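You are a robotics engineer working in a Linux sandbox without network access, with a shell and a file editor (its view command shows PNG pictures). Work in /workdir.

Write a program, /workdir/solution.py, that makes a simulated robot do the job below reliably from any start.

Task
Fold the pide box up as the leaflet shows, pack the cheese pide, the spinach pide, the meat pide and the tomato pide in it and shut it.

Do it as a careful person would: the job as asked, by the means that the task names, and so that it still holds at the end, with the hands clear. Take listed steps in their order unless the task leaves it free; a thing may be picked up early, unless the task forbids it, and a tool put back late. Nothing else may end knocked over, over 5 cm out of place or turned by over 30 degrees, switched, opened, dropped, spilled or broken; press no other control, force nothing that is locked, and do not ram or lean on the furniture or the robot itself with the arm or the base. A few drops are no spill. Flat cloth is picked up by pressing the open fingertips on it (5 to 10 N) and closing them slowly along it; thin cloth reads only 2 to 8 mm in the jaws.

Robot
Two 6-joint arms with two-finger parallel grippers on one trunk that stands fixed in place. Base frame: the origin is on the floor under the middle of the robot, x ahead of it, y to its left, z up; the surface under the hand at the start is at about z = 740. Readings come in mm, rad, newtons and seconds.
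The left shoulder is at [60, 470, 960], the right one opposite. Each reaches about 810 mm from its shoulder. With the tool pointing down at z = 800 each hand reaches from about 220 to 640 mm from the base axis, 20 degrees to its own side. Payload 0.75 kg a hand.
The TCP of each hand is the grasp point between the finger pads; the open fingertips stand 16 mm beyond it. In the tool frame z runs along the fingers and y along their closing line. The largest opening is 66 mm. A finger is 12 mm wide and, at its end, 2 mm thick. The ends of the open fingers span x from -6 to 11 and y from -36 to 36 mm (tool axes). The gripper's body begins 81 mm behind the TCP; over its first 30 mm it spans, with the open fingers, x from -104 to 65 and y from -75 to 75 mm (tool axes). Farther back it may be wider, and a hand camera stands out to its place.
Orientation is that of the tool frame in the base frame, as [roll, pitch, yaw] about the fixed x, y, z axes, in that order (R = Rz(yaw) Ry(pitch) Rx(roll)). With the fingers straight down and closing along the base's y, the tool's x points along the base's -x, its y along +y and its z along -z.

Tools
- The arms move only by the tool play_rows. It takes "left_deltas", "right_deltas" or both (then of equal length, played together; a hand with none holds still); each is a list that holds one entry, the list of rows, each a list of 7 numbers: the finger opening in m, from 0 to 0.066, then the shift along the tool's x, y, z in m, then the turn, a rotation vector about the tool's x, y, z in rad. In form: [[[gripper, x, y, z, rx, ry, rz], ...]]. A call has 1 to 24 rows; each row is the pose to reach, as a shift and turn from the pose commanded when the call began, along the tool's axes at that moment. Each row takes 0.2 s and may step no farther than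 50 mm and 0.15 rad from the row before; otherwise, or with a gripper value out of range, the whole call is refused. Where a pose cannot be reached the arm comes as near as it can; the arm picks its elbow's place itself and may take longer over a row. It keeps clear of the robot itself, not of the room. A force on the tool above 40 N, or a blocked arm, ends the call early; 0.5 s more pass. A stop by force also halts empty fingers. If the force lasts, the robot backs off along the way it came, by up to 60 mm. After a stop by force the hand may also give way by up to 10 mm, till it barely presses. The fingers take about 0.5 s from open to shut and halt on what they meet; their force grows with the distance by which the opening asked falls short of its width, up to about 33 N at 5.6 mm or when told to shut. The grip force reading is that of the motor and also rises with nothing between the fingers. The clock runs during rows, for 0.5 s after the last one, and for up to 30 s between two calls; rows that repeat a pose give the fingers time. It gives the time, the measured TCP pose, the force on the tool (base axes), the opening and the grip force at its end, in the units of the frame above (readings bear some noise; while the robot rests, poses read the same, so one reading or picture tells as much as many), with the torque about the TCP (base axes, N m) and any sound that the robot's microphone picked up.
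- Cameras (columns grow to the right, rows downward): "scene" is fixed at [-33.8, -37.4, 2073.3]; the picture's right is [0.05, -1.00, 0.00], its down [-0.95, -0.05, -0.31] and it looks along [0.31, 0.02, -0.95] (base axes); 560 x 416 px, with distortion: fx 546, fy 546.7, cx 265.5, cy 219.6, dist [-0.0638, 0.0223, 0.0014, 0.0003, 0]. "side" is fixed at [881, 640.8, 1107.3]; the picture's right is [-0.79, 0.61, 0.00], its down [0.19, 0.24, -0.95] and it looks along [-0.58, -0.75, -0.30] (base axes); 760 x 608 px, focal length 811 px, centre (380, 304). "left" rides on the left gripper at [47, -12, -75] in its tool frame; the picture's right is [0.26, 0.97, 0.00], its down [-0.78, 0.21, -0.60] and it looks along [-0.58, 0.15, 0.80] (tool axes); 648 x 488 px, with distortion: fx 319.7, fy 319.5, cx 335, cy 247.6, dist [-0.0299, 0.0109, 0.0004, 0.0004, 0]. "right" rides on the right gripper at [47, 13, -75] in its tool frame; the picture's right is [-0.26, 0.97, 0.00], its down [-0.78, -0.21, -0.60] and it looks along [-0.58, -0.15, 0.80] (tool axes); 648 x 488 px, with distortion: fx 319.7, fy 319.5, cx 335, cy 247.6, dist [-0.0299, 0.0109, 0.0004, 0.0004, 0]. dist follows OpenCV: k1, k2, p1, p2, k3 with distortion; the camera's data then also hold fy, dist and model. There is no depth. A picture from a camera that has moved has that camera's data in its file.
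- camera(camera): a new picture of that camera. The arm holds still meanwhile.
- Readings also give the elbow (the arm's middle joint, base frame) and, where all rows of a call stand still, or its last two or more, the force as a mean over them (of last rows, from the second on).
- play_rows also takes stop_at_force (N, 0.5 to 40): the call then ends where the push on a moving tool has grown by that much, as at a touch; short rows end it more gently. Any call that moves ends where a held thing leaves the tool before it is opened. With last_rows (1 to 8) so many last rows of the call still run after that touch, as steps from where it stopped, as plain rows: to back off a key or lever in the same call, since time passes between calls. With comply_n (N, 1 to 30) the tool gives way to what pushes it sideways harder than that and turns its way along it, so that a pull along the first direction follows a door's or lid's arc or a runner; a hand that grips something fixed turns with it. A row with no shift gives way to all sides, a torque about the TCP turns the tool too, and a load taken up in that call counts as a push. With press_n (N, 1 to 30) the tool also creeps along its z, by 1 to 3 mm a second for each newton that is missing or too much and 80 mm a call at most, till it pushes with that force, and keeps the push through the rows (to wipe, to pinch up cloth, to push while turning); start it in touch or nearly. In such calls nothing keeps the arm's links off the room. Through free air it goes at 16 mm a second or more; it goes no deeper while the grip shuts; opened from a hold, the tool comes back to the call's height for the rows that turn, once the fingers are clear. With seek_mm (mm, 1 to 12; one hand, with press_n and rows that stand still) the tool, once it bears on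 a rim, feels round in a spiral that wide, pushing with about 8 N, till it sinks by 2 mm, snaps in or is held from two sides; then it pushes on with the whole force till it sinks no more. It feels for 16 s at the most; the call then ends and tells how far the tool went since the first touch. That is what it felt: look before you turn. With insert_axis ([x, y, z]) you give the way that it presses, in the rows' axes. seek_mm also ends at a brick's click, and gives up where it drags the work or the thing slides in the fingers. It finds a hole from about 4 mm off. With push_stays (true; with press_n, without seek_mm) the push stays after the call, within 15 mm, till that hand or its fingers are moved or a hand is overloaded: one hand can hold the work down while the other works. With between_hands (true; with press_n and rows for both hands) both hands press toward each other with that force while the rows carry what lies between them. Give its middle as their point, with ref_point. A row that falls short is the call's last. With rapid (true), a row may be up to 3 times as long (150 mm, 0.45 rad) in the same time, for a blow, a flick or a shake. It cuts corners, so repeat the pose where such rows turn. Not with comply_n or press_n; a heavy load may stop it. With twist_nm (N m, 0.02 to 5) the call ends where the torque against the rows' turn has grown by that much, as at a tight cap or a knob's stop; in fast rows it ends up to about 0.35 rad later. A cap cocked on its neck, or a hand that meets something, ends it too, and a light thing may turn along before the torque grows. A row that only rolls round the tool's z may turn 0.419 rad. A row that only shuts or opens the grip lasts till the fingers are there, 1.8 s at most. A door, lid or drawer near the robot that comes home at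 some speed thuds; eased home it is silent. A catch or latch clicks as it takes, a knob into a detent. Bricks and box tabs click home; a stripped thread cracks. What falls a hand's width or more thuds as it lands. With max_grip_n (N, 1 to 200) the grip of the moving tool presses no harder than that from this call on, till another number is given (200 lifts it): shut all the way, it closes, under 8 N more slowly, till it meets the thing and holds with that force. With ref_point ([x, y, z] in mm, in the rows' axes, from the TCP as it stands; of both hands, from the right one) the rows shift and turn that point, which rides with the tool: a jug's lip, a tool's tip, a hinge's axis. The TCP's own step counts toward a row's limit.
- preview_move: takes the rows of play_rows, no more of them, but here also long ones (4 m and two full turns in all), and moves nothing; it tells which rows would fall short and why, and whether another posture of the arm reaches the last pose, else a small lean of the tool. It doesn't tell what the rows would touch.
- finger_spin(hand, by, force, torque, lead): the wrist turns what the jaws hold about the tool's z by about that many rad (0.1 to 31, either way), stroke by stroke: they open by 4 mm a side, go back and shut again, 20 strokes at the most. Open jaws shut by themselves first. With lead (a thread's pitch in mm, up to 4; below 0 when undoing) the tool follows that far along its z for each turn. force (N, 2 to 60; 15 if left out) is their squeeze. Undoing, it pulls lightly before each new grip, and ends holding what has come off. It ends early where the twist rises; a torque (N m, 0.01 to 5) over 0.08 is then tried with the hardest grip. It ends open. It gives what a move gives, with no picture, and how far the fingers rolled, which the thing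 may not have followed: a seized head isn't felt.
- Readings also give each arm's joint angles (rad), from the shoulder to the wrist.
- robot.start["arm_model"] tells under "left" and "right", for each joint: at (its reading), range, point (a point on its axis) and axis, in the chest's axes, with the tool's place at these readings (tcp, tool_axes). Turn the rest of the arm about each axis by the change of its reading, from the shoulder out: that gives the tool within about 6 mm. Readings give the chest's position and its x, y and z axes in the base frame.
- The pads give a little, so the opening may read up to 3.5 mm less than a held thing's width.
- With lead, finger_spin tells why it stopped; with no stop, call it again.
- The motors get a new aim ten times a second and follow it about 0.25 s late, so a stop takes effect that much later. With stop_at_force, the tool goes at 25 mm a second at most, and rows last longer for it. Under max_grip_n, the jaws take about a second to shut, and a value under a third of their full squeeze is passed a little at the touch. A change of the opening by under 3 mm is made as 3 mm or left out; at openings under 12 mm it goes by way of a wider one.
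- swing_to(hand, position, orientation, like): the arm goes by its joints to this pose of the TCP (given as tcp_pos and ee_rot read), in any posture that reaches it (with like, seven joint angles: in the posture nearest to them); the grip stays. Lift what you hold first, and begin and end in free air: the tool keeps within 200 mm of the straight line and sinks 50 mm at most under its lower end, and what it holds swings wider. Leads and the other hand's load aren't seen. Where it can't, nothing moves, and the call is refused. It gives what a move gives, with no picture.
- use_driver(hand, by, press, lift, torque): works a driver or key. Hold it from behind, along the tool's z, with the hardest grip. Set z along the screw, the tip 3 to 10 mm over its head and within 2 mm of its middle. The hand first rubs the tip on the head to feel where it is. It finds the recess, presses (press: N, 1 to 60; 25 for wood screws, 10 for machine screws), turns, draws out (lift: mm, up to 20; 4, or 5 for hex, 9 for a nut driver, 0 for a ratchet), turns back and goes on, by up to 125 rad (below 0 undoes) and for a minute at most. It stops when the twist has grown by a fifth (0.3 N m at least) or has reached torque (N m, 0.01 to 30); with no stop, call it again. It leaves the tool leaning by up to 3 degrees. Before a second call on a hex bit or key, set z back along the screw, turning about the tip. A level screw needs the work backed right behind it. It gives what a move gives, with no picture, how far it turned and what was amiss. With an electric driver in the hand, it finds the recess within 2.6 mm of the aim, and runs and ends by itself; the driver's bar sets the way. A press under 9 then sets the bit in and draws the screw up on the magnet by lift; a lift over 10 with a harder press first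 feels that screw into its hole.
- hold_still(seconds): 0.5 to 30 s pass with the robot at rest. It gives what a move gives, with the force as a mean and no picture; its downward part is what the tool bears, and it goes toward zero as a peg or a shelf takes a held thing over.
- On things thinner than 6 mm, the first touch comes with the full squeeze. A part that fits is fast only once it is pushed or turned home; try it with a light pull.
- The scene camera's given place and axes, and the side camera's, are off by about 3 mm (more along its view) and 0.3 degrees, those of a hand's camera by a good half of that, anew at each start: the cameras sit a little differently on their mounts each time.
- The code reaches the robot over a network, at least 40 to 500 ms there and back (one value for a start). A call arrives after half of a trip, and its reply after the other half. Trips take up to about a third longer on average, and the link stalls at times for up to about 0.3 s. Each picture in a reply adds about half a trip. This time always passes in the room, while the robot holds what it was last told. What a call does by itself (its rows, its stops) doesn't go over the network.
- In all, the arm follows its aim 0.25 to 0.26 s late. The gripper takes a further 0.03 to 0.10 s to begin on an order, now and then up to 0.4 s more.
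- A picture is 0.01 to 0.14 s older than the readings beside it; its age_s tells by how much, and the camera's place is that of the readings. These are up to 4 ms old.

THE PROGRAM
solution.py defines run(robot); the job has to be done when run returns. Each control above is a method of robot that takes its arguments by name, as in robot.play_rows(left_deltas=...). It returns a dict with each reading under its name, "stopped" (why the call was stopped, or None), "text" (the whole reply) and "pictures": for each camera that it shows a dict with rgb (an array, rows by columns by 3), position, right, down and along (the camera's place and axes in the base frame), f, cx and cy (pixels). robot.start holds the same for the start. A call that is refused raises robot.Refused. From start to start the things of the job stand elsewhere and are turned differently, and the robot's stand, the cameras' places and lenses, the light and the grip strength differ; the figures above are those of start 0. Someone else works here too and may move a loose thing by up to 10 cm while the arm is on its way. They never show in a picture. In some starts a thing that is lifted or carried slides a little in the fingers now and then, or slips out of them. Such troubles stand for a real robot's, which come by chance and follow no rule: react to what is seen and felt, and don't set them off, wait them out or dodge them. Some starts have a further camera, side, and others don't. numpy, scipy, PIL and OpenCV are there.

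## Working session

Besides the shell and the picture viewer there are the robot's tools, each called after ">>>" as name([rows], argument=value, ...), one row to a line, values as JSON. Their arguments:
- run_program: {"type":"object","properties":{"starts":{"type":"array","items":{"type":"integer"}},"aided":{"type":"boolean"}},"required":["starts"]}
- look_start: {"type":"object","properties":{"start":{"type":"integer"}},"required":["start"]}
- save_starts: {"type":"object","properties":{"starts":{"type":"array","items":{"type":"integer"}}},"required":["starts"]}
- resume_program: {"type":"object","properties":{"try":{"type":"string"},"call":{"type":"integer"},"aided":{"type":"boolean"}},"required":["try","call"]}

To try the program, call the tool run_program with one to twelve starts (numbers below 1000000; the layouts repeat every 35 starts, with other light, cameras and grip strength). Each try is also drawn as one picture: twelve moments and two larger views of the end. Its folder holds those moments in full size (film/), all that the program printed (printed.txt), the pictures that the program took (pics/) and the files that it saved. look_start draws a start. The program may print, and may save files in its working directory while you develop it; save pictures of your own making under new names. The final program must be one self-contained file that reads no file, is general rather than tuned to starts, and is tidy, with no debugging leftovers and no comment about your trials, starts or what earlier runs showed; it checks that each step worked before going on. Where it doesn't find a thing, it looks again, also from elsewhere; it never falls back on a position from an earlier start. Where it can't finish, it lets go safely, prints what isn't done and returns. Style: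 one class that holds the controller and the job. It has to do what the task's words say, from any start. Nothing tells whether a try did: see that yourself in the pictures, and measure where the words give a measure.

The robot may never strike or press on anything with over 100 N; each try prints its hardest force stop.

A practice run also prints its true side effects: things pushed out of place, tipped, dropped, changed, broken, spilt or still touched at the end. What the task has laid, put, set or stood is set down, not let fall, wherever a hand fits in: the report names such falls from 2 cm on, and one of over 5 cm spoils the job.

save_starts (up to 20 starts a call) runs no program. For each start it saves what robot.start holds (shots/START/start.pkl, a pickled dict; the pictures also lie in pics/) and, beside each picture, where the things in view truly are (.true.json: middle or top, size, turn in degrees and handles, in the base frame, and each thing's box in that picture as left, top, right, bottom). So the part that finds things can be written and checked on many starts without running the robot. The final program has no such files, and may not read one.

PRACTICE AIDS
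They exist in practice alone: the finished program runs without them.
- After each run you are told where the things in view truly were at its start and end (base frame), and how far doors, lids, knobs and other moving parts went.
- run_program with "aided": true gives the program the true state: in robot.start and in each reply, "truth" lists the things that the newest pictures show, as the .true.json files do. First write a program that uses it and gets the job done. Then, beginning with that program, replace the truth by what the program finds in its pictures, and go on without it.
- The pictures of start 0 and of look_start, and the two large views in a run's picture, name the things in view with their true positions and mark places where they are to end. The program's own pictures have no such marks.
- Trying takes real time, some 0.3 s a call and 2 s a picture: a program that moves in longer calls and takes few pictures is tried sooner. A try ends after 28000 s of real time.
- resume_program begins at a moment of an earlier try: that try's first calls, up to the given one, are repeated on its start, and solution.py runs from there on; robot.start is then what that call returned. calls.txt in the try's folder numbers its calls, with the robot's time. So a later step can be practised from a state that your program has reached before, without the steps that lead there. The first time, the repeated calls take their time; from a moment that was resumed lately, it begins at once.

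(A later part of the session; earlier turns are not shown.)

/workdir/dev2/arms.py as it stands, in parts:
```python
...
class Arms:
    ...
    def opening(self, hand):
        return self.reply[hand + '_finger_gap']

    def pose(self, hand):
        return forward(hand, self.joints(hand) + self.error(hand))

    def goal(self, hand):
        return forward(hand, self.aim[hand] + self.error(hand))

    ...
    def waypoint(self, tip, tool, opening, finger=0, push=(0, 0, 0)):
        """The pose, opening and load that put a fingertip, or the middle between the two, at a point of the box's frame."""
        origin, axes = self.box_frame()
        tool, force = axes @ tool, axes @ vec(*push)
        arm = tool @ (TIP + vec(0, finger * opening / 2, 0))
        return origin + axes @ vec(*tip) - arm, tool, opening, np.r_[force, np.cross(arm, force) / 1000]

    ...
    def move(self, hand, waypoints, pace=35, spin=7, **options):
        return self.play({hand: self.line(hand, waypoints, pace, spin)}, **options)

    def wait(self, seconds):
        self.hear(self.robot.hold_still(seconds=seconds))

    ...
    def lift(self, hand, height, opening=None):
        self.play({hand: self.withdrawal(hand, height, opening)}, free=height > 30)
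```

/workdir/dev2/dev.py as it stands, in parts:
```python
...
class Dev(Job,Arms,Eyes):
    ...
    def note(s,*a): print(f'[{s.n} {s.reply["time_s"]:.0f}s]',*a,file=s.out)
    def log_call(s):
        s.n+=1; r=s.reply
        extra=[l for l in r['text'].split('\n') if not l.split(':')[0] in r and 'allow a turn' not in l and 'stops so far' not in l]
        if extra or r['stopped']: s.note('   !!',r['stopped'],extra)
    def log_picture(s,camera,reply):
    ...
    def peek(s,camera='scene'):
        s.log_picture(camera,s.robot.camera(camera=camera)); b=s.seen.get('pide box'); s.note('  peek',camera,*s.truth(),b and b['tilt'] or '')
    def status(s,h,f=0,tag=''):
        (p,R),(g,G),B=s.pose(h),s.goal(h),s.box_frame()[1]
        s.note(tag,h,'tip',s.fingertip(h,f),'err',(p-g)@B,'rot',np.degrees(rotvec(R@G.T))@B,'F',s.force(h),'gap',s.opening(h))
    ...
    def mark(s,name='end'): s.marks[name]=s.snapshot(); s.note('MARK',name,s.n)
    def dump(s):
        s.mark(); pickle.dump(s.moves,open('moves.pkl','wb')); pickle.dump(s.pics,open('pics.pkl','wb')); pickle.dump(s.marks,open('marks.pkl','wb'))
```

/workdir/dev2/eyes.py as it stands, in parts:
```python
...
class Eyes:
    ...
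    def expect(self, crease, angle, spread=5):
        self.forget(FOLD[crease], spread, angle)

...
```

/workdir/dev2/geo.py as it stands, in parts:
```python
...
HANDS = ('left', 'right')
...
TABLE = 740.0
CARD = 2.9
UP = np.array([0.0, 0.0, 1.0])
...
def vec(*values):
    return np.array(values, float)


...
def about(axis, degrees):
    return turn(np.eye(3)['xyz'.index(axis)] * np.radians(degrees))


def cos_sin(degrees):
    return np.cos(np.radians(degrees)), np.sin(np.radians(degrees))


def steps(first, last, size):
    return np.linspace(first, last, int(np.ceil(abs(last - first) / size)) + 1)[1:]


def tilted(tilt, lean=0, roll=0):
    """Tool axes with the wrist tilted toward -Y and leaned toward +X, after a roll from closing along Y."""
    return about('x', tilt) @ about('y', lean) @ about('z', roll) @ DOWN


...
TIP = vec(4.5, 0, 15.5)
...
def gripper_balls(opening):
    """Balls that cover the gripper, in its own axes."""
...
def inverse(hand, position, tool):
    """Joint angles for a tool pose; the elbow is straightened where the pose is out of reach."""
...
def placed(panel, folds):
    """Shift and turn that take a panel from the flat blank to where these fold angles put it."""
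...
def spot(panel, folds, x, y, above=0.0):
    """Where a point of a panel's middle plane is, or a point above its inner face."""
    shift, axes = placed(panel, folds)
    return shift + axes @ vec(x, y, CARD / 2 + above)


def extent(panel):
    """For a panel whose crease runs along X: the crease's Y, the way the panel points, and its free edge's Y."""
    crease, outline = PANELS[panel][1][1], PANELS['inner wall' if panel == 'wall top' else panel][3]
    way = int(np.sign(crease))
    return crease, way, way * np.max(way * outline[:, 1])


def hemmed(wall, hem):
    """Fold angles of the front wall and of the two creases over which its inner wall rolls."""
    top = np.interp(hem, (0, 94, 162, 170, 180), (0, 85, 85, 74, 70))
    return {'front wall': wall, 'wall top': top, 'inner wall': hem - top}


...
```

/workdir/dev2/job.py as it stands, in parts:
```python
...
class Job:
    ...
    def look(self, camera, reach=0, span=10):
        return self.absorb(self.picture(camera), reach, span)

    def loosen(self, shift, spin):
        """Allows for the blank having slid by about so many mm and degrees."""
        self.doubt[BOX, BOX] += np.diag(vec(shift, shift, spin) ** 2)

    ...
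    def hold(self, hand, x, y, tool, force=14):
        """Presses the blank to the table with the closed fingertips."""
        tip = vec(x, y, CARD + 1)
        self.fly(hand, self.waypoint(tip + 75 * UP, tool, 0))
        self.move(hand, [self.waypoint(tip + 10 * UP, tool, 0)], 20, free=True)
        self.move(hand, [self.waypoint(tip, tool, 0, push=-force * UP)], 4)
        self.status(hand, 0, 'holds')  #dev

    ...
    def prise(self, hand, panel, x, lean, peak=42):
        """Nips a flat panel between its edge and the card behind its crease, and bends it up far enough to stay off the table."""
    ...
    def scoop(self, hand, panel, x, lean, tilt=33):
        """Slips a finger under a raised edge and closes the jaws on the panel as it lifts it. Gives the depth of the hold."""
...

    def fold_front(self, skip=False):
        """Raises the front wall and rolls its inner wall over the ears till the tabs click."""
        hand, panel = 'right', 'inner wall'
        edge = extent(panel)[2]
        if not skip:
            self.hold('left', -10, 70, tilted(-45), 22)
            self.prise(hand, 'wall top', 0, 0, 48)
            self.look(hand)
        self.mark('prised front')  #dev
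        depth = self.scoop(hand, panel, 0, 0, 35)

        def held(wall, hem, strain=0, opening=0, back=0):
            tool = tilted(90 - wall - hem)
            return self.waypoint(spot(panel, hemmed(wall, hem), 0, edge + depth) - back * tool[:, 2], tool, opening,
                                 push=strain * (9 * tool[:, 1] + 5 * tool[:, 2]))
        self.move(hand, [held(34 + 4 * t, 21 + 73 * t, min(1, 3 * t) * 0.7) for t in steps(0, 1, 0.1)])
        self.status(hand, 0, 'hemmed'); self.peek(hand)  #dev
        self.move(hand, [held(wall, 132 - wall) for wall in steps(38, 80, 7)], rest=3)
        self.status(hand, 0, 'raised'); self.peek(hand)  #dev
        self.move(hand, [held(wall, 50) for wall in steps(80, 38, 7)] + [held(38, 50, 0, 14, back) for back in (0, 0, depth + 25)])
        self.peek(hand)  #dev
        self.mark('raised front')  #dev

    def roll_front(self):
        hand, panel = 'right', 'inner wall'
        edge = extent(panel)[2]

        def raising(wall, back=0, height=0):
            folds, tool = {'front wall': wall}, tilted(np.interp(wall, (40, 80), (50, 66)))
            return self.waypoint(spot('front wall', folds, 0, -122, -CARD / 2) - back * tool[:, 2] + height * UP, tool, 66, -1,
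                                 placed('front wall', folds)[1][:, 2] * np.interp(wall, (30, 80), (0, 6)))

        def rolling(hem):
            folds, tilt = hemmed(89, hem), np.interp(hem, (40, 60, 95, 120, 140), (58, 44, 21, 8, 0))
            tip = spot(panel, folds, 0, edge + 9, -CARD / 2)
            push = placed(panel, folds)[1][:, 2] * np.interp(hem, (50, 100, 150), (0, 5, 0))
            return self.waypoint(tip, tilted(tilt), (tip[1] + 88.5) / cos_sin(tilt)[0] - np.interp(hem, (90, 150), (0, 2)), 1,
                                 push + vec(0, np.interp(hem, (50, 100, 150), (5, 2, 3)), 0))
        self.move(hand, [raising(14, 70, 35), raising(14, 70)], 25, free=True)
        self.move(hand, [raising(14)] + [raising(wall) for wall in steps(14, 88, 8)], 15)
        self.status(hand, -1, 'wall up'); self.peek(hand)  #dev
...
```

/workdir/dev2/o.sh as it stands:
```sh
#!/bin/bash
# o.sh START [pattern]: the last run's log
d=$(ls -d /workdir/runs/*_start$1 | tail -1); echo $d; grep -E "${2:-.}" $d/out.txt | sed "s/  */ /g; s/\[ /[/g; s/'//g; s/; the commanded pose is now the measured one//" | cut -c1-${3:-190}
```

>>> resume_program(try="046_start25", call=167, aided=true)

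```text
start 25: the program ran to its end; ended at 373 s after 23 calls; force stops 0; side effects: none; picture: runs/047_start25/film.png
truly, at the start (base frame, mm): pide box middle [354.0, -22.0, 741.0], turned 13.0 degrees; cheese pide middle [562.0, -204.0, 763.0], turned 90.0 degrees; pide box inside top [353.0, -21.0, 743.0], turned 13.0 degrees; spinach pide middle [569.0, -50.0, 762.0], turned 85.0 degrees; meat pide middle [576.0, 103.0, 762.0], turned 89.0 degrees; tomato pide middle [584.0, 257.0, 763.0], turned 84.0 degrees; pide box wall top middle [385.0, -157.0, 741.0], turned to -0.0 degrees (shut 90.0, open 0.0); pide box inner wall middle [392.0, -183.0, 741.0], turned to -0.0 degrees (shut 90.0, open 0.0); pide box front wall middle [379.0, -130.0, 741.0], turned to -0.0 degrees (shut 90.0, open 0.0); pide box left front ear middle [248.0, -163.0, 741.0], turned to -0.0 degrees (shut 90.0, open 0.0); pide box right front ear middle [511.0, -101.0, 741.0], turned to -0.0 degrees (shut 90.0, open 0.0); pide box left side middle [222.0, -53.0, 741.0], turned to 0.0 degrees (shut 90.0, open 0.0); pide box back wall middle [328.0, 86.0, 741.0], turned to -0.0 degrees (shut 90.0, open 0.0); pide box right side middle [486.0, 9.0, 741.0], turned to 0.0 degrees (shut 90.0, open 0.0); pide box lid middle [304.0, 188.0, 741.0], turned to 0.0 degrees (shut 90.0, open 0.0); pide box right back ear middle [460.0, 116.0, 741.0], turned to 0.0 degrees (shut 90.0, open 0.0)
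truly, at the end (base frame, mm): pide box middle [349.0, -78.0, 742.0], turned 5.0 degrees; cheese pide middle [562.0, -204.0, 763.0], turned 90.0 degrees; pide box inside top [349.0, -77.0, 743.0], turned 5.0 degrees; spinach pide middle [569.0, -50.0, 762.0], turned 85.0 degrees; meat pide middle [576.0, 103.0, 762.0], turned 89.0 degrees; tomato pide middle [584.0, 257.0, 763.0], turned 84.0 degrees; pide box wall top middle [357.0, -161.0, 790.0], turned to 90.2 degrees (shut 90.0, open 0.0); pide box inner wall middle [357.0, -158.0, 766.0], turned to 88.9 degrees (shut 90.0, open 0.0); pide box front wall middle [358.0, -165.0, 766.0], turned to 89.4 degrees (shut 90.0, open 0.0); pide box left front ear middle [275.0, -169.0, 766.0], turned to 89.6 degrees (shut 90.0, open 0.0); pide box right side middle [461.0, -68.0, 766.0], turned to 89.2 degrees (shut 90.0, open 0.0); pide box left side middle [238.0, -89.0, 766.0], turned to 89.2 degrees (shut 90.0, open 0.0); pide box left back ear middle [227.0, 21.0, 765.0], turned to -1.1 degrees (shut 90.0, open 0.0); pide box back wall middle [339.0, 32.0, 742.0], turned to -0.0 degrees (shut 90.0, open 0.0); pide box right back ear middle [451.0, 42.0, 765.0], turned to -1.0 degrees (shut 90.0, open 0.0); pide box lid middle [329.0, 137.0, 741.0], turned to 0.0 degrees (shut 90.0, open 0.0)
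truly, parts that move: pide box wall top turns from 90 (shut) to 0 (open) degrees: -0 at the start, -0 to 90.3 on the way, 90.2 at the end; pide box inner wall turns from 90 (shut) to 0 (open) degrees: -0 at the start, -0 to 118.3 on the way, 88.9 at the end; pide box front wall turns from 90 (shut) to 0 (open) degrees: -0 at the start, -0 to 90.5 on the way, 89.4 at the end; pide box left front ear turns from 90 (shut) to 0 (open) degrees: -0 at the start, -0 to 90 on the way, 89.6 at the end; pide box right front ear turns from 90 (shut) to 0 (open) degrees: -0 at the start, -0 to 90 on the way, 89.6 at the end; pide box left side turns from 90 (shut) to 0 (open) degrees: 0 at the start, 0 to 89.2 on the way, 89.2 at the end; pide box back wall turns from 90 (shut) to 0 (open) degrees: -0 at the start, -0.5 to 0.1 on the way, -0 at the end; pide box right side turns from 90 (shut) to 0 (open) degrees: 0 at the start, 0 to 89.2 on the way, 89.2 at the end
```

```bash
cd /workdir/dev2; ./o.sh 25
```

```text
/workdir/runs/047_start25
[169 333s] see left ok 114/6 tip [-43.4 41.1 160.7] moved [-4.5 0.3 -0.5] box [351.4 -82.1 4. ] err [1.8 -4.4 -1.5] {FW: 90, WT: 80, IW: 100, ns: 89, nfe: 89, fs: 89, ffe: 89} {FW: 90, WT: 7
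[170 333s] see right ok 96/0 tip [6. -82.2 95.3] moved [-0.6 -1. -0.3] box [351.5 -81.6 4.1] err [1.9 -4. -1.4] {FW: 89, WT: 74, IW: 100, ns: 89, nfe: 89, fs: 89, ffe: 89} {FW: 90, WT: 78, I
[172 338s] press 10 right tip [-0.6 -79.9 51.5] err [-0.6 -1.3 -0.5] rot [-0.2 0.1 -0.1] F [-0.4 -1.3 18.1] gap 0.0
[173 338s] peek left [349.6 -77.6 5.5] {FW: 90, WT: 78, IW: 101, ns: 89, nfe: 90, fs: 89} 
[174 340s] press 15 right tip [-0.7 -79.9 51.5] err [-0.6 -1.3 -0.5] rot [-0.2 0.1 -0.2] F [-0.4 -0.4 19.3] gap 0.0
[175 340s] peek left [349.6 -77.6 5.5] {FW: 90, WT: 78, IW: 101, ns: 89, nfe: 90, fs: 89} 
[176 342s] press 20 right tip [-0.6 -80. 51.5] err [-0.6 -1.5 -0.5] rot [-0. 0.2 -0.2] F [2.1 0.5 22.7] gap 0.0
[177 342s] peek left [349.6 -77.6 5.5] {FW: 90, WT: 78, IW: 100, ns: 89, nfe: 90, fs: 89} 
[178 344s] press 25 right tip [-0.5 -80.1 51.2] err [-0.5 -1.6 -0.8] rot [-0.1 0.1 -0.2] F [1.6 2.1 25.6] gap 0.0
[179 344s] peek left [349.6 -77.7 5.5] {FW: 90, WT: 81, IW: 98, ns: 89, nfe: 90, fs: 89} 
[180 346s] press 30 right tip [-0.6 -79.9 51. ] err [-0.6 -1.4 -1.1] rot [0.1 0.2 -0.1] F [2.4 2.5 26.6] gap 0.0
[181 346s] peek left [349.6 -77.9 5.5] {FW: 90, WT: 83, IW: 96, ns: 89, nfe: 90, fs: 89} 
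[182 348s] press 34 right tip [-0.7 -80.6 50.6] err [-0.6 -2.1 -1.4] rot [0. 0.2 -0.3] F [4. 3.1 27. ] gap 0.0
[183 348s] peek left [349.5 -78.1 5.4] {FW: 90, WT: 85, IW: 94, ns: 89, nfe: 90, fs: 89} 
[185 358s] peek left [349.3 -78.3 5.4] {FW: 90, WT: 90, IW: 89, ns: 89, nfe: 90, fs: 89} 
[187 360s] peek left [349.3 -78.3 5.4] {FW: 89, WT: 90, IW: 89, ns: 89, nfe: 90, fs: 89} 
[188 360s] peek right [349.3 -78.3 5.4] {FW: 89, WT: 90, IW: 89, ns: 89, nfe: 90, fs: 89} 
[190 372s] peek left [349.3 -78.3 5.4] {FW: 89, WT: 90, IW: 89, ns: 89, nfe: 90, fs: 89} 
[190 372s] MARK end 190
```

```bash
cd /workdir/dev2; python3 - <<'E'
import pickle
for r in ('040','043','046','047'):
    m=pickle.load(open(f'/workdir/runs/{r}_start25/marks.pkl','rb'))['end']; print(r,m.get('clicked'))
print(m['reply'].keys()); 
E
grep -ril "click" /workdir/runs/04[5-7]*/*.txt; cat /workdir/runs/047_start25/printed.txt | head
```

```text
040 None
043 False
046 True
047 True
dict_keys(['stopped', 'text', 'time_s', 'left_tcp_pos', 'left_ee_rot', 'left_wrist_force', 'left_mean force', 'left_torque', 'left_finger_gap', 'left_grasp_force', 'left_joint angles', 'left_elbow', 'right_tcp_pos', 'right_ee_rot', 'right_wrist_force', 'right_mean force', 'right_torque', 'right_finger_gap', 'right_grasp_force', 'right_joint angles', 'right_elbow', 'chest position', 'chest axes', 'stops so far', 'truth'])
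```

View /workdir/runs/047_start25/film.png

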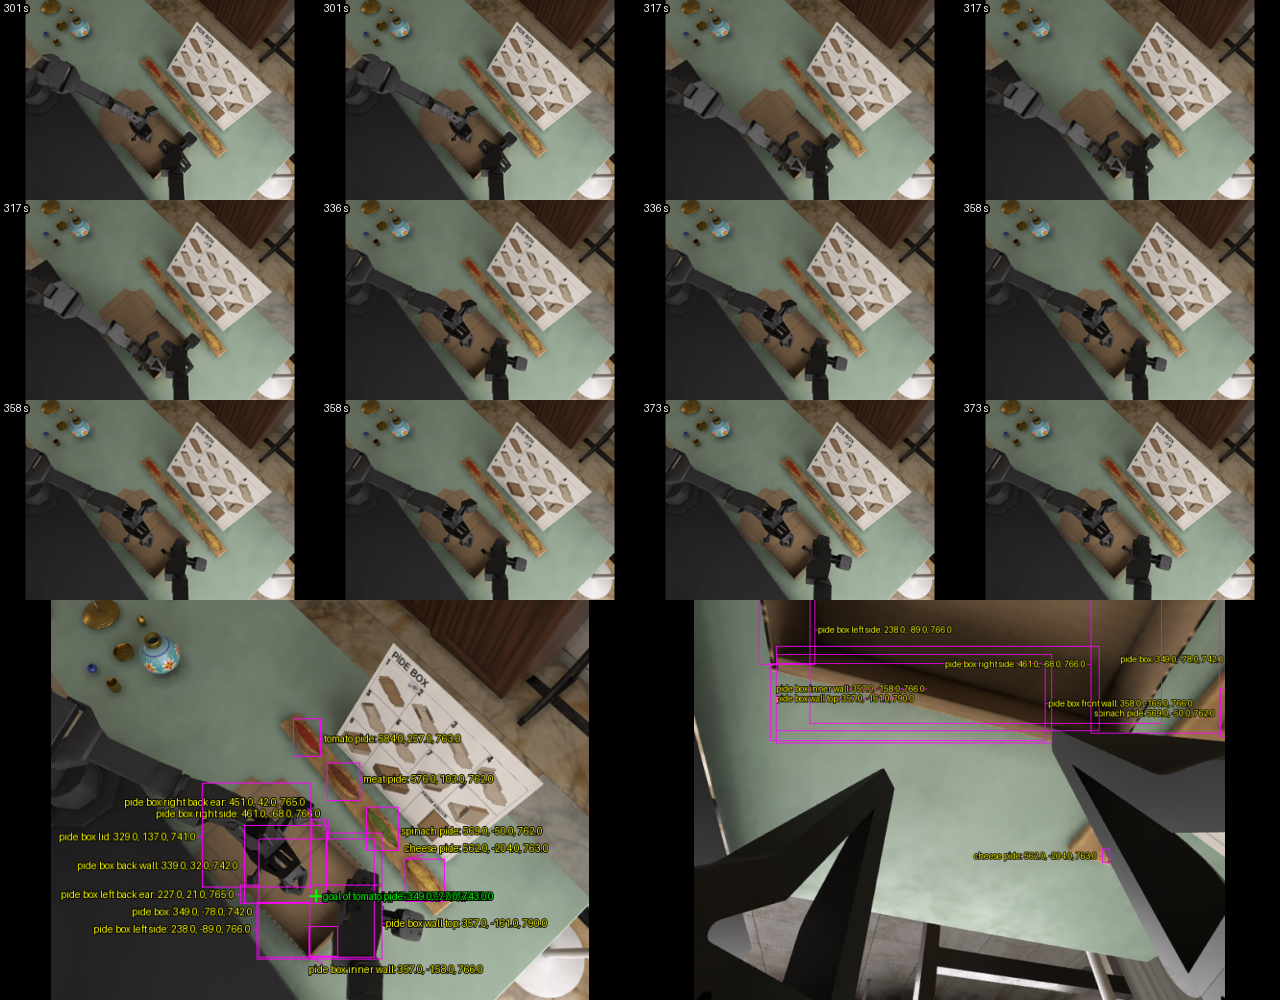

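```bash
cd /workdir/dev2; python3 - <<'E'
import re
s=open('dev.py').read()
s=s.replace("""        if extra or r['stopped']: s.note('   !!',r['stopped'],extra)""","""        extra+=[f'{k}: {v}' for k,v in r.items() if 'sound' in k or 'heard' in k or 'click' in str(v)[:80]]
        if extra or r['stopped']: s.note('   !!',r['stopped'],extra)""")
open('dev.py','w').write(s)
E
cat > probe.py <<'E'
import sys; sys.path.insert(0,'/workdir/dev2')
from geo import *
np.set_printoptions(precision=2,suppress=True,linewidth=200)
def way(box,tip,tool,opening=0,finger=0):
    B=about('z',box[2]); T=B@tool
    return vec(box[0],box[1],TABLE)+B@vec(*tip)-T@(TIP+vec(0,finger*opening/2,0)),T,opening
def balls(P,R,g): return [(P+R@c,r) for c,r in gripper_balls(g)]+[(P-R[:,2]*z,r) for z,r in ((115,38),(150,45),(200,52))]
def clear(a,b): return min(np.linalg.norm(c-C)-r-R for c,r in balls(*a) for C,R in balls(*b))
def hull(P,R,g): return np.array([[x*(1-t)+X*t,y*(g/2+2+20*t),16-62*t] for t in np.linspace(0,1,8) for x,X in ((-1,-27),(10,21)) for y in (-1,1)]+[[x,y,z] for x in (-104,-55) for y in (-22,22) for z in (-98,-135)]+[[x,y,z] for x in (45,65) for y in (-24,24) for z in (-76,-95)]+[[x,y,z] for x in (-30,14) for y in (-max(52,42+g/2),max(52,42+g/2)) for z in (-70,-105)])@R.T+P
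def stand(w):
    G=hull(*w); return np.hypot(np.clip(G[:,0]-178,0,None),np.clip(G[:,2]-838,0,None)).min()
def low(w): return hull(*w)[32:,2].min()-TABLE
def show(h,w,other=None): return f'{inverse(h,*w[:2])} stand {stand(w):.0f} low {low(w):.0f}'+('' if other is None else f' hands {clear(w,other):.0f}')
E
python3 - <<'E'
import sys; sys.path.insert(0,'/workdir/dev2')
from probe import *
box=(345,-80,4.5)
R=way(box,(25,-83,22),tilted(0),9)
print(show('right',R))
for t,l,r in ((-70,-10,0),(-70,10,0),(-65,0,0),(-30,0,90),(-30,0,-90),(-35,-10,90),(-35,-10,-90),(-40,-10,-70),(-40,-10,70),(-45,-10,0)):
    print(t,l,r,show('left',way(box,(-70,-80,53),tilted(t,l,r)),R))
print(show('left',way(box,(-10,70,4),tilted(-45)),R))
E
```

```text
[0.77 0.6  1.68 0.   0.86 0.69] stand 137 low 108
-70 -10 0 [-1.2   0.93  1.5  -2.93  0.52  1.49] stand 17 low 32 hands 39
-70 10 0 [-1.05  0.99  1.34 -2.05  0.67  0.76] stand 52 low 31 hands 25
-65 0 0 [-1.12  0.92  1.43 -2.3   0.45  0.95] stand 35 low 42 hands 28
-30 0 90 [-1.19  0.98  0.93 -0.23  0.74 -2.71] stand 47 low 97 hands 11
-30 0 -90 [-1.19  1.01  0.85 -0.21  0.78  0.42] stand 53 low 102 hands -1
-35 -10 90 [-1.24  0.91  1.12  0.06  0.48 -2.99] stand 32 low 79 hands 22
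-35 -10 -90 [-1.25  0.93  1.07  0.06  0.52  0.15] stand 35 low 89 hands 11
-40 -10 -70 [-1.24  0.89  1.17  0.02  0.36 -0.18] stand 34 low 80 hands 15
-40 -10 70 [-1.23  0.88  1.22  0.02  0.33 -2.61] stand 34 low 70 hands 21
-45 -10 0 [-1.22  0.87  1.28 -0.09  0.19 -1.29] stand 20 low 75 hands 19
[-0.9   0.74  1.78 -1.74  0.41  0.63] stand 84 low 28 hands 120
```

```bash
cd /workdir/dev2; python3 - <<'E'
s=open('geo.py').read()
s=s.replace("top = np.interp(hem, (0, 94, 162, 170, 180), (0, 85, 85, 74, 70))","top = np.interp(hem, (0, 110, 145, 180), (0, 9, 20, 63))")
open('geo.py','w').write(s)
s=open('job.py').read()
i=s.index("    def fold_front(")
s=s[:i]+'''    def fold_front(self, skip=False):
        """Creases the front wall and its inner wall."""
        hand, panel, x = 'right', 'inner wall', 20
        edge = extent(panel)[2]
        if not skip:
            self.hold('left', -10, 70, tilted(-45), 22)
            self.prise(hand, panel, x, 0, 48)
            self.look(hand)
        self.mark('prised front')  #dev
        depth = self.scoop(hand, panel, x, 0, 35)

        def held(wall, hem, strain=0, opening=0, back=0):
            tool = tilted(90 - wall - hem)
            return self.waypoint(spot(panel, hemmed(wall, hem), x, edge + depth) - back * tool[:, 2], tool, opening,
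                                 push=strain * (9 * tool[:, 1] + 5 * tool[:, 2]))
        self.move(hand, [held(34 - 8 * t, 21 + 89 * t, min(1, 3 * t) * 0.7) for t in steps(0, 1, 0.09)])
        self.status(hand, 0, 'hemmed'); self.peek(hand)  #dev
        self.move(hand, [held(wall, 136 - wall) for wall in steps(26, 82, 7)], rest=3)
        self.status(hand, 0, 'raised'); self.peek(hand)  #dev
        self.move(hand, [held(wall, 54) for wall in steps(82, 38, 7)] + [held(38, 54, 0, 14, back) for back in (0, 0, depth + 25)])
        self.peek(hand)  #dev
        self.mark('raised front')  #dev

    def roll_front(self):
        """Stands the front wall up with one finger and rolls its inner wall over the ears with the other."""
        hand, panel, x = 'right', 'inner wall', 20
        edge = extent(panel)[2]

        def raising(wall, back=0, height=0):
            folds, tool = {'front wall': wall}, tilted(np.interp(wall, (40, 80), (50, 66)))
            return self.waypoint(spot('front wall', folds, x, -122, -CARD / 2) - back * tool[:, 2] + height * UP, tool, 66, -1,
                                 placed('front wall', folds)[1][:, 2] * np.interp(wall, (30, 80), (0, 6)))

        def rolling(hem):
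            folds, tilt = hemmed(89, hem), np.interp(hem, (40, 60, 95, 120, 140), (58, 44, 21, 8, 0))
            tip = spot(panel, folds, x, edge + 9, -CARD / 2)
            push = placed(panel, folds)[1][:, 2] * np.interp(hem, (50, 100, 150), (0, 5, 0))
            return self.waypoint(tip, tilted(tilt), (tip[1] + 88.5) / cos_sin(tilt)[0] - np.interp(hem, (90, 150), (0, 2)), 1,
                                 push + vec(0, np.interp(hem, (50, 100, 150), (5, 2, 3)), 0))
        self.move(hand, [raising(14, 70, 35), raising(14, 70)], 25, free=True)
        self.move(hand, [raising(14)] + [raising(wall) for wall in steps(14, 88, 8)], 15)
        self.status(hand, -1, 'wall up'); self.peek(hand)  #dev
        for a, b in ((40, 90), (90, 120), (120, 140), (140, 160), (160, 176)):
            self.move(hand, [rolling(hem) for hem in steps(a, b, 6)], 15)
            self.status(hand, 1, f'hem {b}'); self.peek(hand)  #dev
        position, tool, _, load = rolling(180)
        self.move(hand, [(position, tool, 0, load)], rest=2)
        self.status(hand, 1, 'squeezed'); self.peek(hand)  #dev
        self.mark('squeezed front')  #dev

    def seat_tabs(self):
        """Presses on the top of the pinched front wall till its tabs click into their slots."""
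        self.move('right', [(*self.pose('right'), 0, np.zeros(6))], rest=1, max_grip_n=10)
        self.lift('left', 45)
        tool, self.clicked = tilted(-70, 5), False
        self.move('left', [self.waypoint((-65, y, z), tool, 0) for y, z in ((-20, 75), (-91, 63))], free=True)
        self.move('left', [self.waypoint((-65, -91, 53.5), tool, 0, push=-30 * UP)], 4)
        for _ in range(5):
            self.status('left', 0, 'pressing'); self.peek('right')  #dev
            if self.clicked:
                break
            self.wait(3)
        self.move('right', [(*self.goal('right'), 24, np.zeros(6))], max_grip_n=200)
        self.lift('right', 70, 66)
        self.wait(6)
        self.status('left', 0, 'seated'); self.peek('right')  #dev
        self.lift('left', 70, 66)
        for crease in ('front wall', 'wall top', 'inner wall', 'near side', 'far side', 'near front ear', 'far front ear'):
            self.expect(crease, 89.5, 1)
        self.loosen(4, 2)
        for camera in HANDS:
            self.look(camera, span=15)
        self.mark('seated')  #dev
'''
open('job.py','w').write(s)
E
cd /workdir; cat > solution.py <<'E'
import sys; sys.path.insert(0,'/workdir/dev2')
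from dev import *
def run(robot):
    a=Dev(robot,resume=('041_start25','folded near side'))
    try:
        a.fold_front(); a.roll_front(); a.seat_tabs()
    finally: a.dump()
E
python3 dev2/dry.py 25
```

```text
[110 206s] MARK prised front 110
[117 225s] MARK raised front 117
[125 243s] MARK squeezed front 125
[127 246s]    CHECK left hands 10 line [253]
[128 249s]    CHECK left hands 10 line [254]
[134 251s]    CHECK right hands 14 line [260]
[135 252s]    CHECK right hands 14 line [261]
[137 254s]    CHECK left hands 11 line [264]
[138 256s] MARK seated 138
time 256.4 calls 138
```

```bash
cd /workdir/dev2; sed -i "s/(-65, y, z)/(-75, y, z)/; s/(-65, -91, 53.5)/(-75, -91, 53.5)/; s/'inner wall', 20/'inner wall', 28/" job.py; cd ..; python3 dev2/dry.py 25
```

```text
[110 206s] MARK prised front 110
[117 225s] MARK raised front 117
[125 243s] MARK squeezed front 125
[137 254s]    CHECK left hands 13 line [264]
[138 256s] MARK seated 138
time 256.4 calls 138
```

>>> resume_program(try="041_start25", call=98, aided=true)

```text
start 25: the program ran to its end; ended at 295 s after 63 calls; force stops 0; side effects: none; picture: runs/048_start25/film.png
truly, at the start (base frame, mm): pide box middle [354.0, -22.0, 741.0], turned 13.0 degrees; cheese pide middle [562.0, -204.0, 763.0], turned 90.0 degrees; pide box inside top [353.0, -21.0, 743.0], turned 13.0 degrees; spinach pide middle [569.0, -50.0, 762.0], turned 85.0 degrees; meat pide middle [576.0, 103.0, 762.0], turned 89.0 degrees; tomato pide middle [584.0, 257.0, 763.0], turned 84.0 degrees; pide box wall top middle [385.0, -157.0, 741.0], turned to -0.0 degrees (shut 90.0, open 0.0); pide box inner wall middle [392.0, -183.0, 741.0], turned to -0.0 degrees (shut 90.0, open 0.0); pide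 box front wall middle [379.0, -130.0, 741.0], turned to -0.0 degrees (shut 90.0, open 0.0); pide box left front ear middle [248.0, -163.0, 741.0], turned to -0.0 degrees (shut 90.0, open 0.0); pide box right front ear middle [511.0, -101.0, 741.0], turned to -0.0 degrees (shut 90.0, open 0.0); pide box left side middle [222.0, -53.0, 741.0], turned to 0.0 degrees (shut 90.0, open 0.0); pide box back wall middle [328.0, 86.0, 741.0], turned to -0.0 degrees (shut 90.0, open 0.0); pide box right side middle [486.0, 9.0, 741.0], turned to 0.0 degrees (shut 90.0, open 0.0); pide box lid middle [304.0, 188.0, 741.0], turned to 0.0 degrees (shut 90.0, open 0.0); pide box right back ear middle [460.0, 116.0, 741.0], turned to 0.0 degrees (shut 90.0, open 0.0)
truly, at the end (base frame, mm): pide box middle [345.0, -71.0, 741.0], turned 7.0 degrees; cheese pide middle [562.0, -204.0, 763.0], turned 90.0 degrees; pide box inside top [345.0, -70.0, 743.0], turned 7.0 degrees; spinach pide middle [569.0, -50.0, 762.0], turned 85.0 degrees; meat pide middle [576.0, 103.0, 762.0], turned 89.0 degrees; tomato pide middle [584.0, 257.0, 763.0], turned 84.0 degrees; pide box inner wall middle [357.0, -172.0, 801.0], turned to 76.7 degrees (shut 90.0, open 0.0); pide box wall top middle [359.0, -188.0, 782.0], turned to 10.0 degrees (shut 90.0, open 0.0); pide box left front ear middle [272.0, -167.0, 768.0], turned to 83.9 degrees (shut 90.0, open 0.0); pide box right front ear middle [439.0, -147.0, 768.0], turned to 83.7 degrees (shut 90.0, open 0.0); pide box front wall middle [357.0, -172.0, 761.0], turned to 51.8 degrees (shut 90.0, open 0.0); pide box left side middle [232.0, -85.0, 766.0], turned to 85.5 degrees (shut 90.0, open 0.0); pide box right side middle [457.0, -57.0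, 766.0], turned to 85.4 degrees (shut 90.0, open 0.0); pide box left back ear middle [215.0, 23.0, 765.0], turned to -8.8 degrees (shut 90.0, open 0.0); pide box back wall middle [331.0, 39.0, 741.0], turned to 0.0 degrees (shut 90.0, open 0.0); pide box right back ear middle [448.0, 52.0, 765.0], turned to -8.4 degrees (shut 90.0, open 0.0)
truly, parts that move: pide box wall top turns from 90 (shut) to 0 (open) degrees: -0 at the start, -1.2 to 23.3 on the way, 10 at the end; pide box inner wall turns from 90 (shut) to 0 (open) degrees: -0 at the start, -0 to 128.2 on the way, 76.7 at the end; pide box front wall turns from 90 (shut) to 0 (open) degrees: -0 at the start, -0.2 to 90.6 on the way, 51.8 at the end; pide box left front ear turns from 90 (shut) to 0 (open) degrees: -0 at the start, -0 to 91.4 on the way, 83.9 at the end; pide box right front ear turns from 90 (shut) to 0 (open) degrees: -0 at the start, -0 to 91 on the way, 83.7 at the end; pide box left side turns from 90 (shut) to 0 (open) degrees: 0 at the start, 0 to 87.1 on the way, 85.5 at the end; pide box back wall turns from 90 (shut) to 0 (open) degrees: -0 at the start, -1.1 to 1 on the way, 0 at the end; pide box right side turns from 90 (shut) to 0 (open) degrees: 0 at the start, 0 to 87.1 on the way, 85.4 at the end
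```

```bash
cd /workdir/dev2; ./o.sh 25 | sed 's/nbe: -[0-9], //; s/, fbe: -[0-9]//'
```

```text
/workdir/runs/048_start25
[101 190s] holds left tip [-10.7 71.2 3.5] err [-0.7 1. -0.2] rot [0.4 -0.7 -0.6] F [-4. 4.4 20.7] gap 0.0
[103 192s] see right ok 37/0 tip [28.4 -171. 72.3] moved [-0.5 -0.2 -0.3] box [345.2 -78.8 5.2] err [1.3 -4.7 -1.3] {ns: 87, nfe: 84, fs: 85, ffe: 84} {ns: 86, fs: 85, ffe: 82, fbe:
[105 194s] see right ok 35/0 tip [27.6 -170.9 26.7] moved [-0. -0.2 0.1] box [345.1 -78.6 5.2] err [1.3 -4.3 -1.2] {ns: 87, nfe: 84, fs: 85, ffe: 84} {ns: 86, nfe: 84, ffe: 82, fbe:
[106 196s] settle right [-1.4 -0.8 -1.1]
[107 196s] settle right [0.9 1.3 0.3]
[109 199s] on table right tip [27.8 -193.5 -0.3] err [-0.1 0.3 -0.3] rot [0.2 0.1 -0.1] F [-0.3 -0.4 10.2] gap 48.1
[110 200s] at edge right tip [27.5 -187.1 -0.1] err [-0.3 -1.6 -0.1] rot [-0.2 0.1 -0.3] F [-4.2 -9. 6.1] gap 49.2
[111 202s] squeezed right tip [27.6 -139.2 2. ] err [-0. -0.1 -0.8] rot [0.2 -0. -0.3] F [3.6 1.4 18.8] gap 47.6
[112 206s] peak right tip [27.1 -140.7 3.6] err [-0.3 -1.2 -0. ] rot [0.2 0.3 -0.4] F [-3.4 -4.8 19.8] gap 44.2
[115 211s] see right ok 38/0 tip [28.5 -164.2 35.5] moved [-1. 0.3 -0.1] box [346.2 -79. 5.1] err [1.9 -4.1 -1.3] {IW: 16, ns: 87, nfe: 84, fs: 85, ffe: 84} {IW: 16, ns: 86, nfe: 84, nbe: -9
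[115 211s] MARK prised front 115
[117 216s] before edge right tip [28.2 -190.5 2.4] err [0.3 0.5 0.2] rot [0. 0. -0.3] F [-2.9 -0.4 -0.4] gap 45.1
[119 221s] pinched right tip [28.4 -155. 58.2] err [0.4 -3.9 -1.7] rot [0.1 0. 0.1] F [1.9 -1.6 -1.6] gap 2.1
[120 224s] hemmed right tip [27.8 -112.1 44.3] err [-0.1 -1.4 -5.4] rot [0.5 0.2 -0.3] F [-0.8 -6.8 2. ] gap 2.1
[121 224s] peek right [344.8 -75.3 6.5] {FW: 18, WT: 12, IW: 106, ns: 86, nfe: 84, fs: 84, ffe: 80} 
[122 228s] raised right tip [27.5 -72.4 77.9] err [-0.4 -3.1 -1.4] rot [-0.5 0.6 -0.2] F [-7.7 -11.4 2.8] gap 2.1
[123 228s] peek right [344.9 -75.2 6.4] {FW: 75, WT: 4, IW: 59, ns: 84, nfe: 87, fs: 82, ffe: 87} 
[125 231s] peek right [344.9 -75.1 6.4] {FW: 37, IW: 54, ns: 84, fs: 82, ffe: 82} 
[125 231s] MARK raised front 125
[127 238s] wall up right tip [29.1 -88.2 39.2] err [0.9 1. 2.3] rot [-0.1 -0.2 -0.3] F [-0.7 -4. -1.7] gap 66.0
[128 238s] peek right [345.2 -75.4 6.5] {FW: 90, IW: 54, ns: 83, nfe: 90, fs: 81, ffe: 90} 
[129 242s] hem 90 right tip [26.8 -49.6 56.8] err [-1.1 0.2 -1.5] rot [0.2 0.1 0.1] F [-3.2 -2.3 2.6] gap 42.6
[130 242s] peek right [345.2 -75.4 6.5] {FW: 90, WT: 6, IW: 84, ns: 83, nfe: 90, fs: 81, ffe: 90} 
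[131 244s] hem 120 right tip [27.6 -52.1 42.5] err [-0.5 0.6 2.9] rot [0.2 -0.1 -0.2] F [-6.4 -5.3 8.1] gap 35.6
[132 244s] peek right [345.1 -75.3 6.5] {FW: 91, WT: 10, IW: 104, ns: 83, nfe: 91, fs: 81, ffe: 91} 
[133 246s] hem 140 right tip [28. -55. 36.7] err [-0.2 2.2 7.6] rot [0.3 -0.3 -0.1] F [-9.4 -9.6 12.5] gap 32.2
[134 246s] peek right [345.2 -75.3 6.5] {FW: 91, WT: 13, IW: 111, ns: 83, nfe: 91, fs: 83, ffe: 91} 
[135 248s] hem 160 right tip [28.4 -58.4 34.3] err [0.4 4.7 13.3] rot [0.7 -0.5 0.4] F [-8.9 -6.6 21.2] gap 28.5
[136 248s] peek right [345.2 -75.2 6.5] {FW: 90, WT: 13, IW: 117, ns: 84, nfe: 90, fs: 84, ffe: 90} 
[137 250s] hem 176 right tip [29. -63.3 31.2] err [0.8 6. 14.5] rot [1.2 -0.9 0.1] F [-4.8 -3.9 19.1] gap 24.2
[138 250s] peek right [345.2 -75.1 6.5] {FW: 90, WT: 20, IW: 121, ns: 85, nfe: 90, fs: 85, ffe: 90} 
[139 252s] squeezed right tip [29.9 -67.6 30.6] err [1.7 5.1 14.7] rot [1.2 -0.9 -0.1] F [-7. -5.3 14.5] gap 19.6
[140 252s] peek right [345.3 -75.1 6.6] {FW: 90, WT: 22, IW: 126, ns: 86, nfe: 90, fs: 86, ffe: 90} 
[140 252s] MARK squeezed front 140
[144 261s] pressing left tip [-74.8 -90.8 55.8] err [0.3 0.1 2.5] rot [0.1 -1.5 -0.8] F [-0.9 1.7 27.9] gap 0.0
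[145 261s] peek right [345.6 -73.8 6.6] {FW: 90, WT: 22, IW: 127, ns: 87, nfe: 90, fs: 87, ffe: 90} 
[146 265s] pressing left tip [-74.6 -91.4 55.9] err [0.5 -0.5 2.6] rot [-0. -1.6 -0.9] F [-0.1 1.1 29.4] gap 0.0
[147 265s] peek right [345.5 -73.9 6.6] {FW: 90, WT: 22, IW: 127, ns: 87, nfe: 90, fs: 87, ffe: 90} 1
[148 269s] pressing left tip [-74.8 -91.8 56.3] err [0.3 -0.9 2.9] rot [-0.1 -1.6 -0.9] F [-0.8 1.3 29.8] gap 0.0
[149 269s] peek right [345.2 -74.2 6.8] {FW: 90, WT: 22, IW: 128, ns: 87, nfe: 90, fs: 87, ffe: 90} 1
[150 273s] pressing left tip [-74.7 -92. 56. ] err [0.4 -1.1 2.6] rot [-0.1 -1.6 -0.9] F [0.1 0.5 28.8] gap 0.0
[151 273s] peek right [345.2 -74.2 6.9] {FW: 90, WT: 22, IW: 128, ns: 87, nfe: 90, fs: 87, ffe: 90} 1
[152 277s] pressing left tip [-74.7 -92. 55.3] err [0.4 -1.1 1.9] rot [-0.1 -1.6 -0.9] F [0.7 -0.1 30.6] gap 0.0
[153 277s] peek right [345.3 -74.2 7. ] {FW: 90, WT: 22, IW: 128, ns: 87, nfe: 90, fs: 87, ffe: 90} 1
[157 291s] seated left tip [-74.6 -92.8 56.3] err [0.5 -1.9 2.9] rot [-0.4 -1.6 -1. ] F [0.9 -4.1 28.9] gap 0.0
[158 291s] peek right [345.1 -73.9 7.1] {FW: 90, WT: 20, IW: 101, ns: 86, nfe: 90, fs: 86, ffe: 90} 
[158 291s] CHECK left hands 14 line [264]
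[160 294s] see left BAD 12/9 tip [-71.4 -95.1 127.3] moved [3.5 -2.5 0.5] box [344.6 -78. 4.1] err [-0.1 -6.8 -2.9] {FW: 89, WT: 90, IW: 90, ns: 90, nfe: 90, fs: 90, ffe: 90} {FW: 52, WT: 10
[161 294s] see right BAD 16/5 tip [27.2 -82.1 104.5] moved [-4.9 -6.2 -0.3] box [349. -73.3 6.1] err [4.2 -2. -0.9] {FW: 90, WT: 89, IW: 90, ns: 90, nfe: 90, fs: 90, ffe: 90} {FW: 52, WT: 10
[161 294s] MARK seated 161
[161 294s] MARK end 161
```

```bash
cd /workdir; cat > solution.py <<'E'
import sys; sys.path.insert(0,'/workdir/dev2')
from dev import *
def run(robot):
    a=self=Dev(robot,resume=('048_start25','squeezed front'))
    try:
        hand,panel,x='right','inner wall',28; edge=-187
        def rolling(hem):
            top=np.interp(hem,(0,90,180),(0,12,66))
            folds, tilt = {'front wall':89,'wall top':top,'inner wall':hem-top}, np.interp(hem, (40, 60, 95, 120, 140), (58, 44, 21, 8, 0))
            tip = spot(panel, folds, x, edge + 9, -CARD / 2)
            push = placed(panel, folds)[1][:, 2] * np.interp(hem, (80, 120, 160), (0, 4, 0))
            return self.waypoint(tip, tilted(tilt), (tip[1] + 88.5) / cos_sin(tilt)[0] - np.interp(hem, (90, 150), (0, 2)), 1,
                                 push + vec(0, np.interp(hem, (50, 100, 150), (5, 2, 3)), 0))
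        a.wait(8); a.peek(hand)
        self.move(hand, [rolling(hem) for hem in steps(150, 90, 6)], 15); self.status(hand, 1, 'back'); self.peek(hand)
        for p, b in ((90, 120), (120, 140), (140, 160), (160, 176)):
            self.move(hand, [rolling(hem) for hem in steps(p, b, 6)], 15)
            self.status(hand, 1, f'hem {b}'); self.peek(hand)  #dev
        position, tool, _, load = rolling(180)
        self.move(hand, [(position, tool, 0, load)], rest=2)
        self.status(hand, 1, 'squeezed'); self.peek(hand)  #dev
        self.mark('squeezed front')  #dev
        if a.opening(hand)<11: a.seat_tabs()
    finally: a.dump()
E
```

```text
(no output)
```

>>> resume_program(try="048_start25", call=140, aided=true)

```text
start 25: the program ran to its end; ended at 319 s after 35 calls; force stops 0; side effects: none; picture: runs/049_start25/film.png
truly, at the start (base frame, mm): pide box middle [354.0, -22.0, 741.0], turned 13.0 degrees; cheese pide middle [562.0, -204.0, 763.0], turned 90.0 degrees; pide box inside top [353.0, -21.0, 743.0], turned 13.0 degrees; spinach pide middle [569.0, -50.0, 762.0], turned 85.0 degrees; meat pide middle [576.0, 103.0, 762.0], turned 89.0 degrees; tomato pide middle [584.0, 257.0, 763.0], turned 84.0 degrees; pide box wall top middle [385.0, -157.0, 741.0], turned to -0.0 degrees (shut 90.0, open 0.0); pide box inner wall middle [392.0, -183.0, 741.0], turned to -0.0 degrees (shut 90.0, open 0.0); pide box front wall middle [379.0, -130.0, 741.0], turned to -0.0 degrees (shut 90.0, open 0.0); pide box left front ear middle [248.0, -163.0, 741.0], turned to -0.0 degrees (shut 90.0, open 0.0); pide box right front ear middle [511.0, -101.0, 741.0], turned to -0.0 degrees (shut 90.0, open 0.0); pide box left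 side middle [222.0, -53.0, 741.0], turned to 0.0 degrees (shut 90.0, open 0.0); pide box back wall middle [328.0, 86.0, 741.0], turned to -0.0 degrees (shut 90.0, open 0.0); pide box right side middle [486.0, 9.0, 741.0], turned to 0.0 degrees (shut 90.0, open 0.0); pide box lid middle [304.0, 188.0, 741.0], turned to 0.0 degrees (shut 90.0, open 0.0); pide box right back ear middle [460.0, 116.0, 741.0], turned to 0.0 degrees (shut 90.0, open 0.0)
truly, at the end (base frame, mm): pide box middle [346.0, -70.0, 742.0], turned 6.0 degrees; cheese pide middle [562.0, -204.0, 763.0], turned 90.0 degrees; pide box inside top [346.0, -69.0, 743.0], turned 6.0 degrees; spinach pide middle [569.0, -50.0, 762.0], turned 85.0 degrees; meat pide middle [576.0, 103.0, 762.0], turned 89.0 degrees; tomato pide middle [584.0, 257.0, 763.0], turned 84.0 degrees; pide box inner wall middle [356.0, -161.0, 791.0], turned to 68.0 degrees (shut 90.0, open 0.0); pide box wall top middle [358.0, -185.0, 783.0], turned to 47.9 degrees (shut 90.0, open 0.0); pide box right front ear middle [439.0, -147.0, 767.0], turned to 84.5 degrees (shut 90.0, open 0.0); pide box left front ear middle [272.0, -165.0, 767.0], turned to 84.5 degrees (shut 90.0, open 0.0); pide box front wall middle [357.0, -171.0, 761.0], turned to 52.7 degrees (shut 90.0, open 0.0); pide box left side middle [233.0, -83.0, 766.0], turned to 86.1 degrees (shut 90.0, open 0.0); pide box right side middle [458.0, -58.0, 766.0], turned to 86.1 degrees (shut 90.0, open 0.0); pide box left back ear middle [218.0, 26.0, 765.0], turned to -8.8 degrees (shut 90.0, open 0.0); pide box back wall middle [334.0, 40.0, 742.0], turned to -0.0 degrees (shut 90.0, open 0.0); pide box right back ear middle [450.0, 51.0, 765.0], turned to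 -8.4 degrees (shut 90.0, open 0.0)
truly, parts that move: pide box wall top turns from 90 (shut) to 0 (open) degrees: -0 at the start, -1.2 to 89.4 on the way, 47.9 at the end; pide box inner wall turns from 90 (shut) to 0 (open) degrees: -0 at the start, -0 to 126.3 on the way, 68 at the end; pide box front wall turns from 90 (shut) to 0 (open) degrees: -0 at the start, -0.2 to 90.6 on the way, 52.7 at the end; pide box left front ear turns from 90 (shut) to 0 (open) degrees: -0 at the start, -0 to 91.4 on the way, 84.5 at the end; pide box right front ear turns from 90 (shut) to 0 (open) degrees: -0 at the start, -0 to 91 on the way, 84.5 at the end; pide box left side turns from 90 (shut) to 0 (open) degrees: 0 at the start, 0 to 89.1 on the way, 86.1 at the end; pide box back wall turns from 90 (shut) to 0 (open) degrees: -0 at the start, -0.8 to 1 on the way, -0 at the end; pide box right side turns from 90 (shut) to 0 (open) degrees: 0 at the start, 0 to 89.1 on the way, 86.1 at the end
```

```bash
cd /workdir/dev2; ./o.sh 25 | sed 's/nbe: -[0-9], //; s/, fbe: -[0-9]//'
```

```text
/workdir/runs/049_start25
[142 261s] peek right [345.7 -75. 6.6] {FW: 90, WT: 34, IW: 126, ns: 87, nfe: 90, fs: 87, ffe: 90} 
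[143 265s] back right tip [27. -51.1 53.8] err [-0.9 -1.9 -4.2] rot [-0.5 0.3 0.2] F [4.4 -0.1 -3. ] gap 43.2
[144 265s] peek right [345.6 -75.2 6.7] {FW: 85, WT: 18, IW: 81, ns: 86, nfe: 89, fs: 86, ffe: 89} 
[145 267s] hem 120 right tip [27.3 -52.3 37. ] err [-0.6 -1.1 -1.6] rot [-0.2 0.4 -0.1] F [-3.1 -3.1 1.3] gap 36.6
[146 267s] peek right [345.7 -75.2 6.8] {FW: 89, WT: 21, IW: 101, ns: 86, nfe: 90, fs: 86, ffe: 90} 
[147 270s] hem 140 right tip [28.7 -57.8 28.6] err [0.6 -0.5 1. ] rot [-0. -0.2 0. ] F [-3.8 -5.7 4.1] gap 29.9
[148 270s] peek right [345.7 -75.1 6.7] {FW: 90, WT: 23, IW: 115, ns: 86, nfe: 90, fs: 86, ffe: 90} 
[149 272s] hem 160 right tip [29.2 -66.8 24.1] err [1.2 -0.3 4.5] rot [0.3 -0.2 0. ] F [-1.7 -5.2 7.7] gap 20.7
[150 272s] peek right [345.9 -75.1 6.7] {FW: 90, WT: 30, IW: 124, ns: 87, nfe: 90, fs: 87, ffe: 90} 
[151 274s] hem 176 right tip [29.9 -71. 22.7] err [1.8 2.3 6.8] rot [0.5 -0.7 0.2] F [0.7 -1. 8.1] gap 16.3
[152 274s] peek right [345.8 -75.1 6.7] {FW: 90, WT: 38, IW: 125, ns: 87, nfe: 90, fs: 87, ffe: 90} 
[153 276s] squeezed right tip [30.2 -76.2 22.1] err [2. 1.1 6.7] rot [0.5 -0.9 0.1] F [1.4 -3.3 5.2] gap 10.8
[154 276s] peek right [346. -75.1 6.7] {FW: 91, WT: 50, IW: 124, ns: 87, nfe: 90, fs: 87, ffe: 90} 
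[154 276s] MARK squeezed front 154
[158 284s] pressing left tip [-74.9 -90.2 54.1] err [0.1 0.7 0.9] rot [0.3 -1.8 -0.7] F [-1.4 1.5 26.5] gap 0.0
[159 284s] peek right [346. -75.5 6.5] {FW: 90, WT: 59, IW: 120, ns: 88, nfe: 90, fs: 88, ffe: 90} 1
[160 288s] pressing left tip [-74.8 -90.4 53.6] err [0.1 0.5 0.4] rot [0.3 -1.6 -0.5] F [1.5 0.3 28.4] gap 0.0
[161 288s] peek right [346.4 -76.3 6.4] {FW: 90, WT: 61, IW: 118, ns: 88, nfe: 90, fs: 88, ffe: 90} 1
[162 292s] pressing left tip [-74.9 -90.6 53.8] err [0.1 0.4 0.5] rot [0.2 -1.6 -0.6] F [-0.7 -0.2 28.1] gap 0.0
[163 292s] peek right [346.2 -76.3 6.4] {FW: 90, WT: 63, IW: 117, ns: 88, nfe: 90, fs: 88, ffe: 90} 1
[164 296s] pressing left tip [-75. -90.8 53.4] err [0. 0.2 0.1] rot [0.2 -1.6 -0.6] F [-0.3 -1.8 28. ] gap 0.0
[165 296s] peek right [346.1 -76.4 6.4] {FW: 90, WT: 64, IW: 115, ns: 88, nfe: 90, fs: 88, ffe: 90} 1
[166 300s] pressing left tip [-75.1 -90.8 53.4] err [-0.1 0.1 0.1] rot [0.2 -1.6 -0.6] F [1.1 -1.1 28.6] gap 0.0
[167 300s] peek right [345.9 -76.6 6.5] {FW: 90, WT: 67, IW: 113, ns: 88, nfe: 90, fs: 88, ffe: 90} 1
[171 315s] seated left tip [-75.1 -90.5 50.9] err [-0.1 0.4 -2.4] rot [0.3 -1.6 -0.6] F [1.2 -4.2 26.8] gap 0.0
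[172 315s] peek right [345.7 -76.5 6.6] {FW: 89, WT: 89, IW: 72, ns: 89, nfe: 90, fs: 89, ffe: 90} 
[172 315s] CHECK left hands 4 line [264]
[174 318s] see left BAD 13/47 tip [-71.1 -93.6 121.2] moved [3.5 -2.8 0.6] box [345.2 -78.1 3.8] err [-0.7 -7.6 -2.4] {FW: 89, WT: 90, IW: 90, ns: 90, nfe: 90, fs: 90, ffe: 90} {FW: 53, WT: 
[175 318s] see right BAD 16/49 tip [30.7 -80.2 96.4] moved [-2. 0.4 -0.3] box [349.9 -78.5 3.7] err [4. -8. -2.5] {FW: 90, WT: 90, IW: 90, ns: 90, nfe: 90, fs: 88, ffe: 90} {FW: 53, WT: 48, 
[175 318s] MARK seated 175
[175 318s] MARK end 175
```

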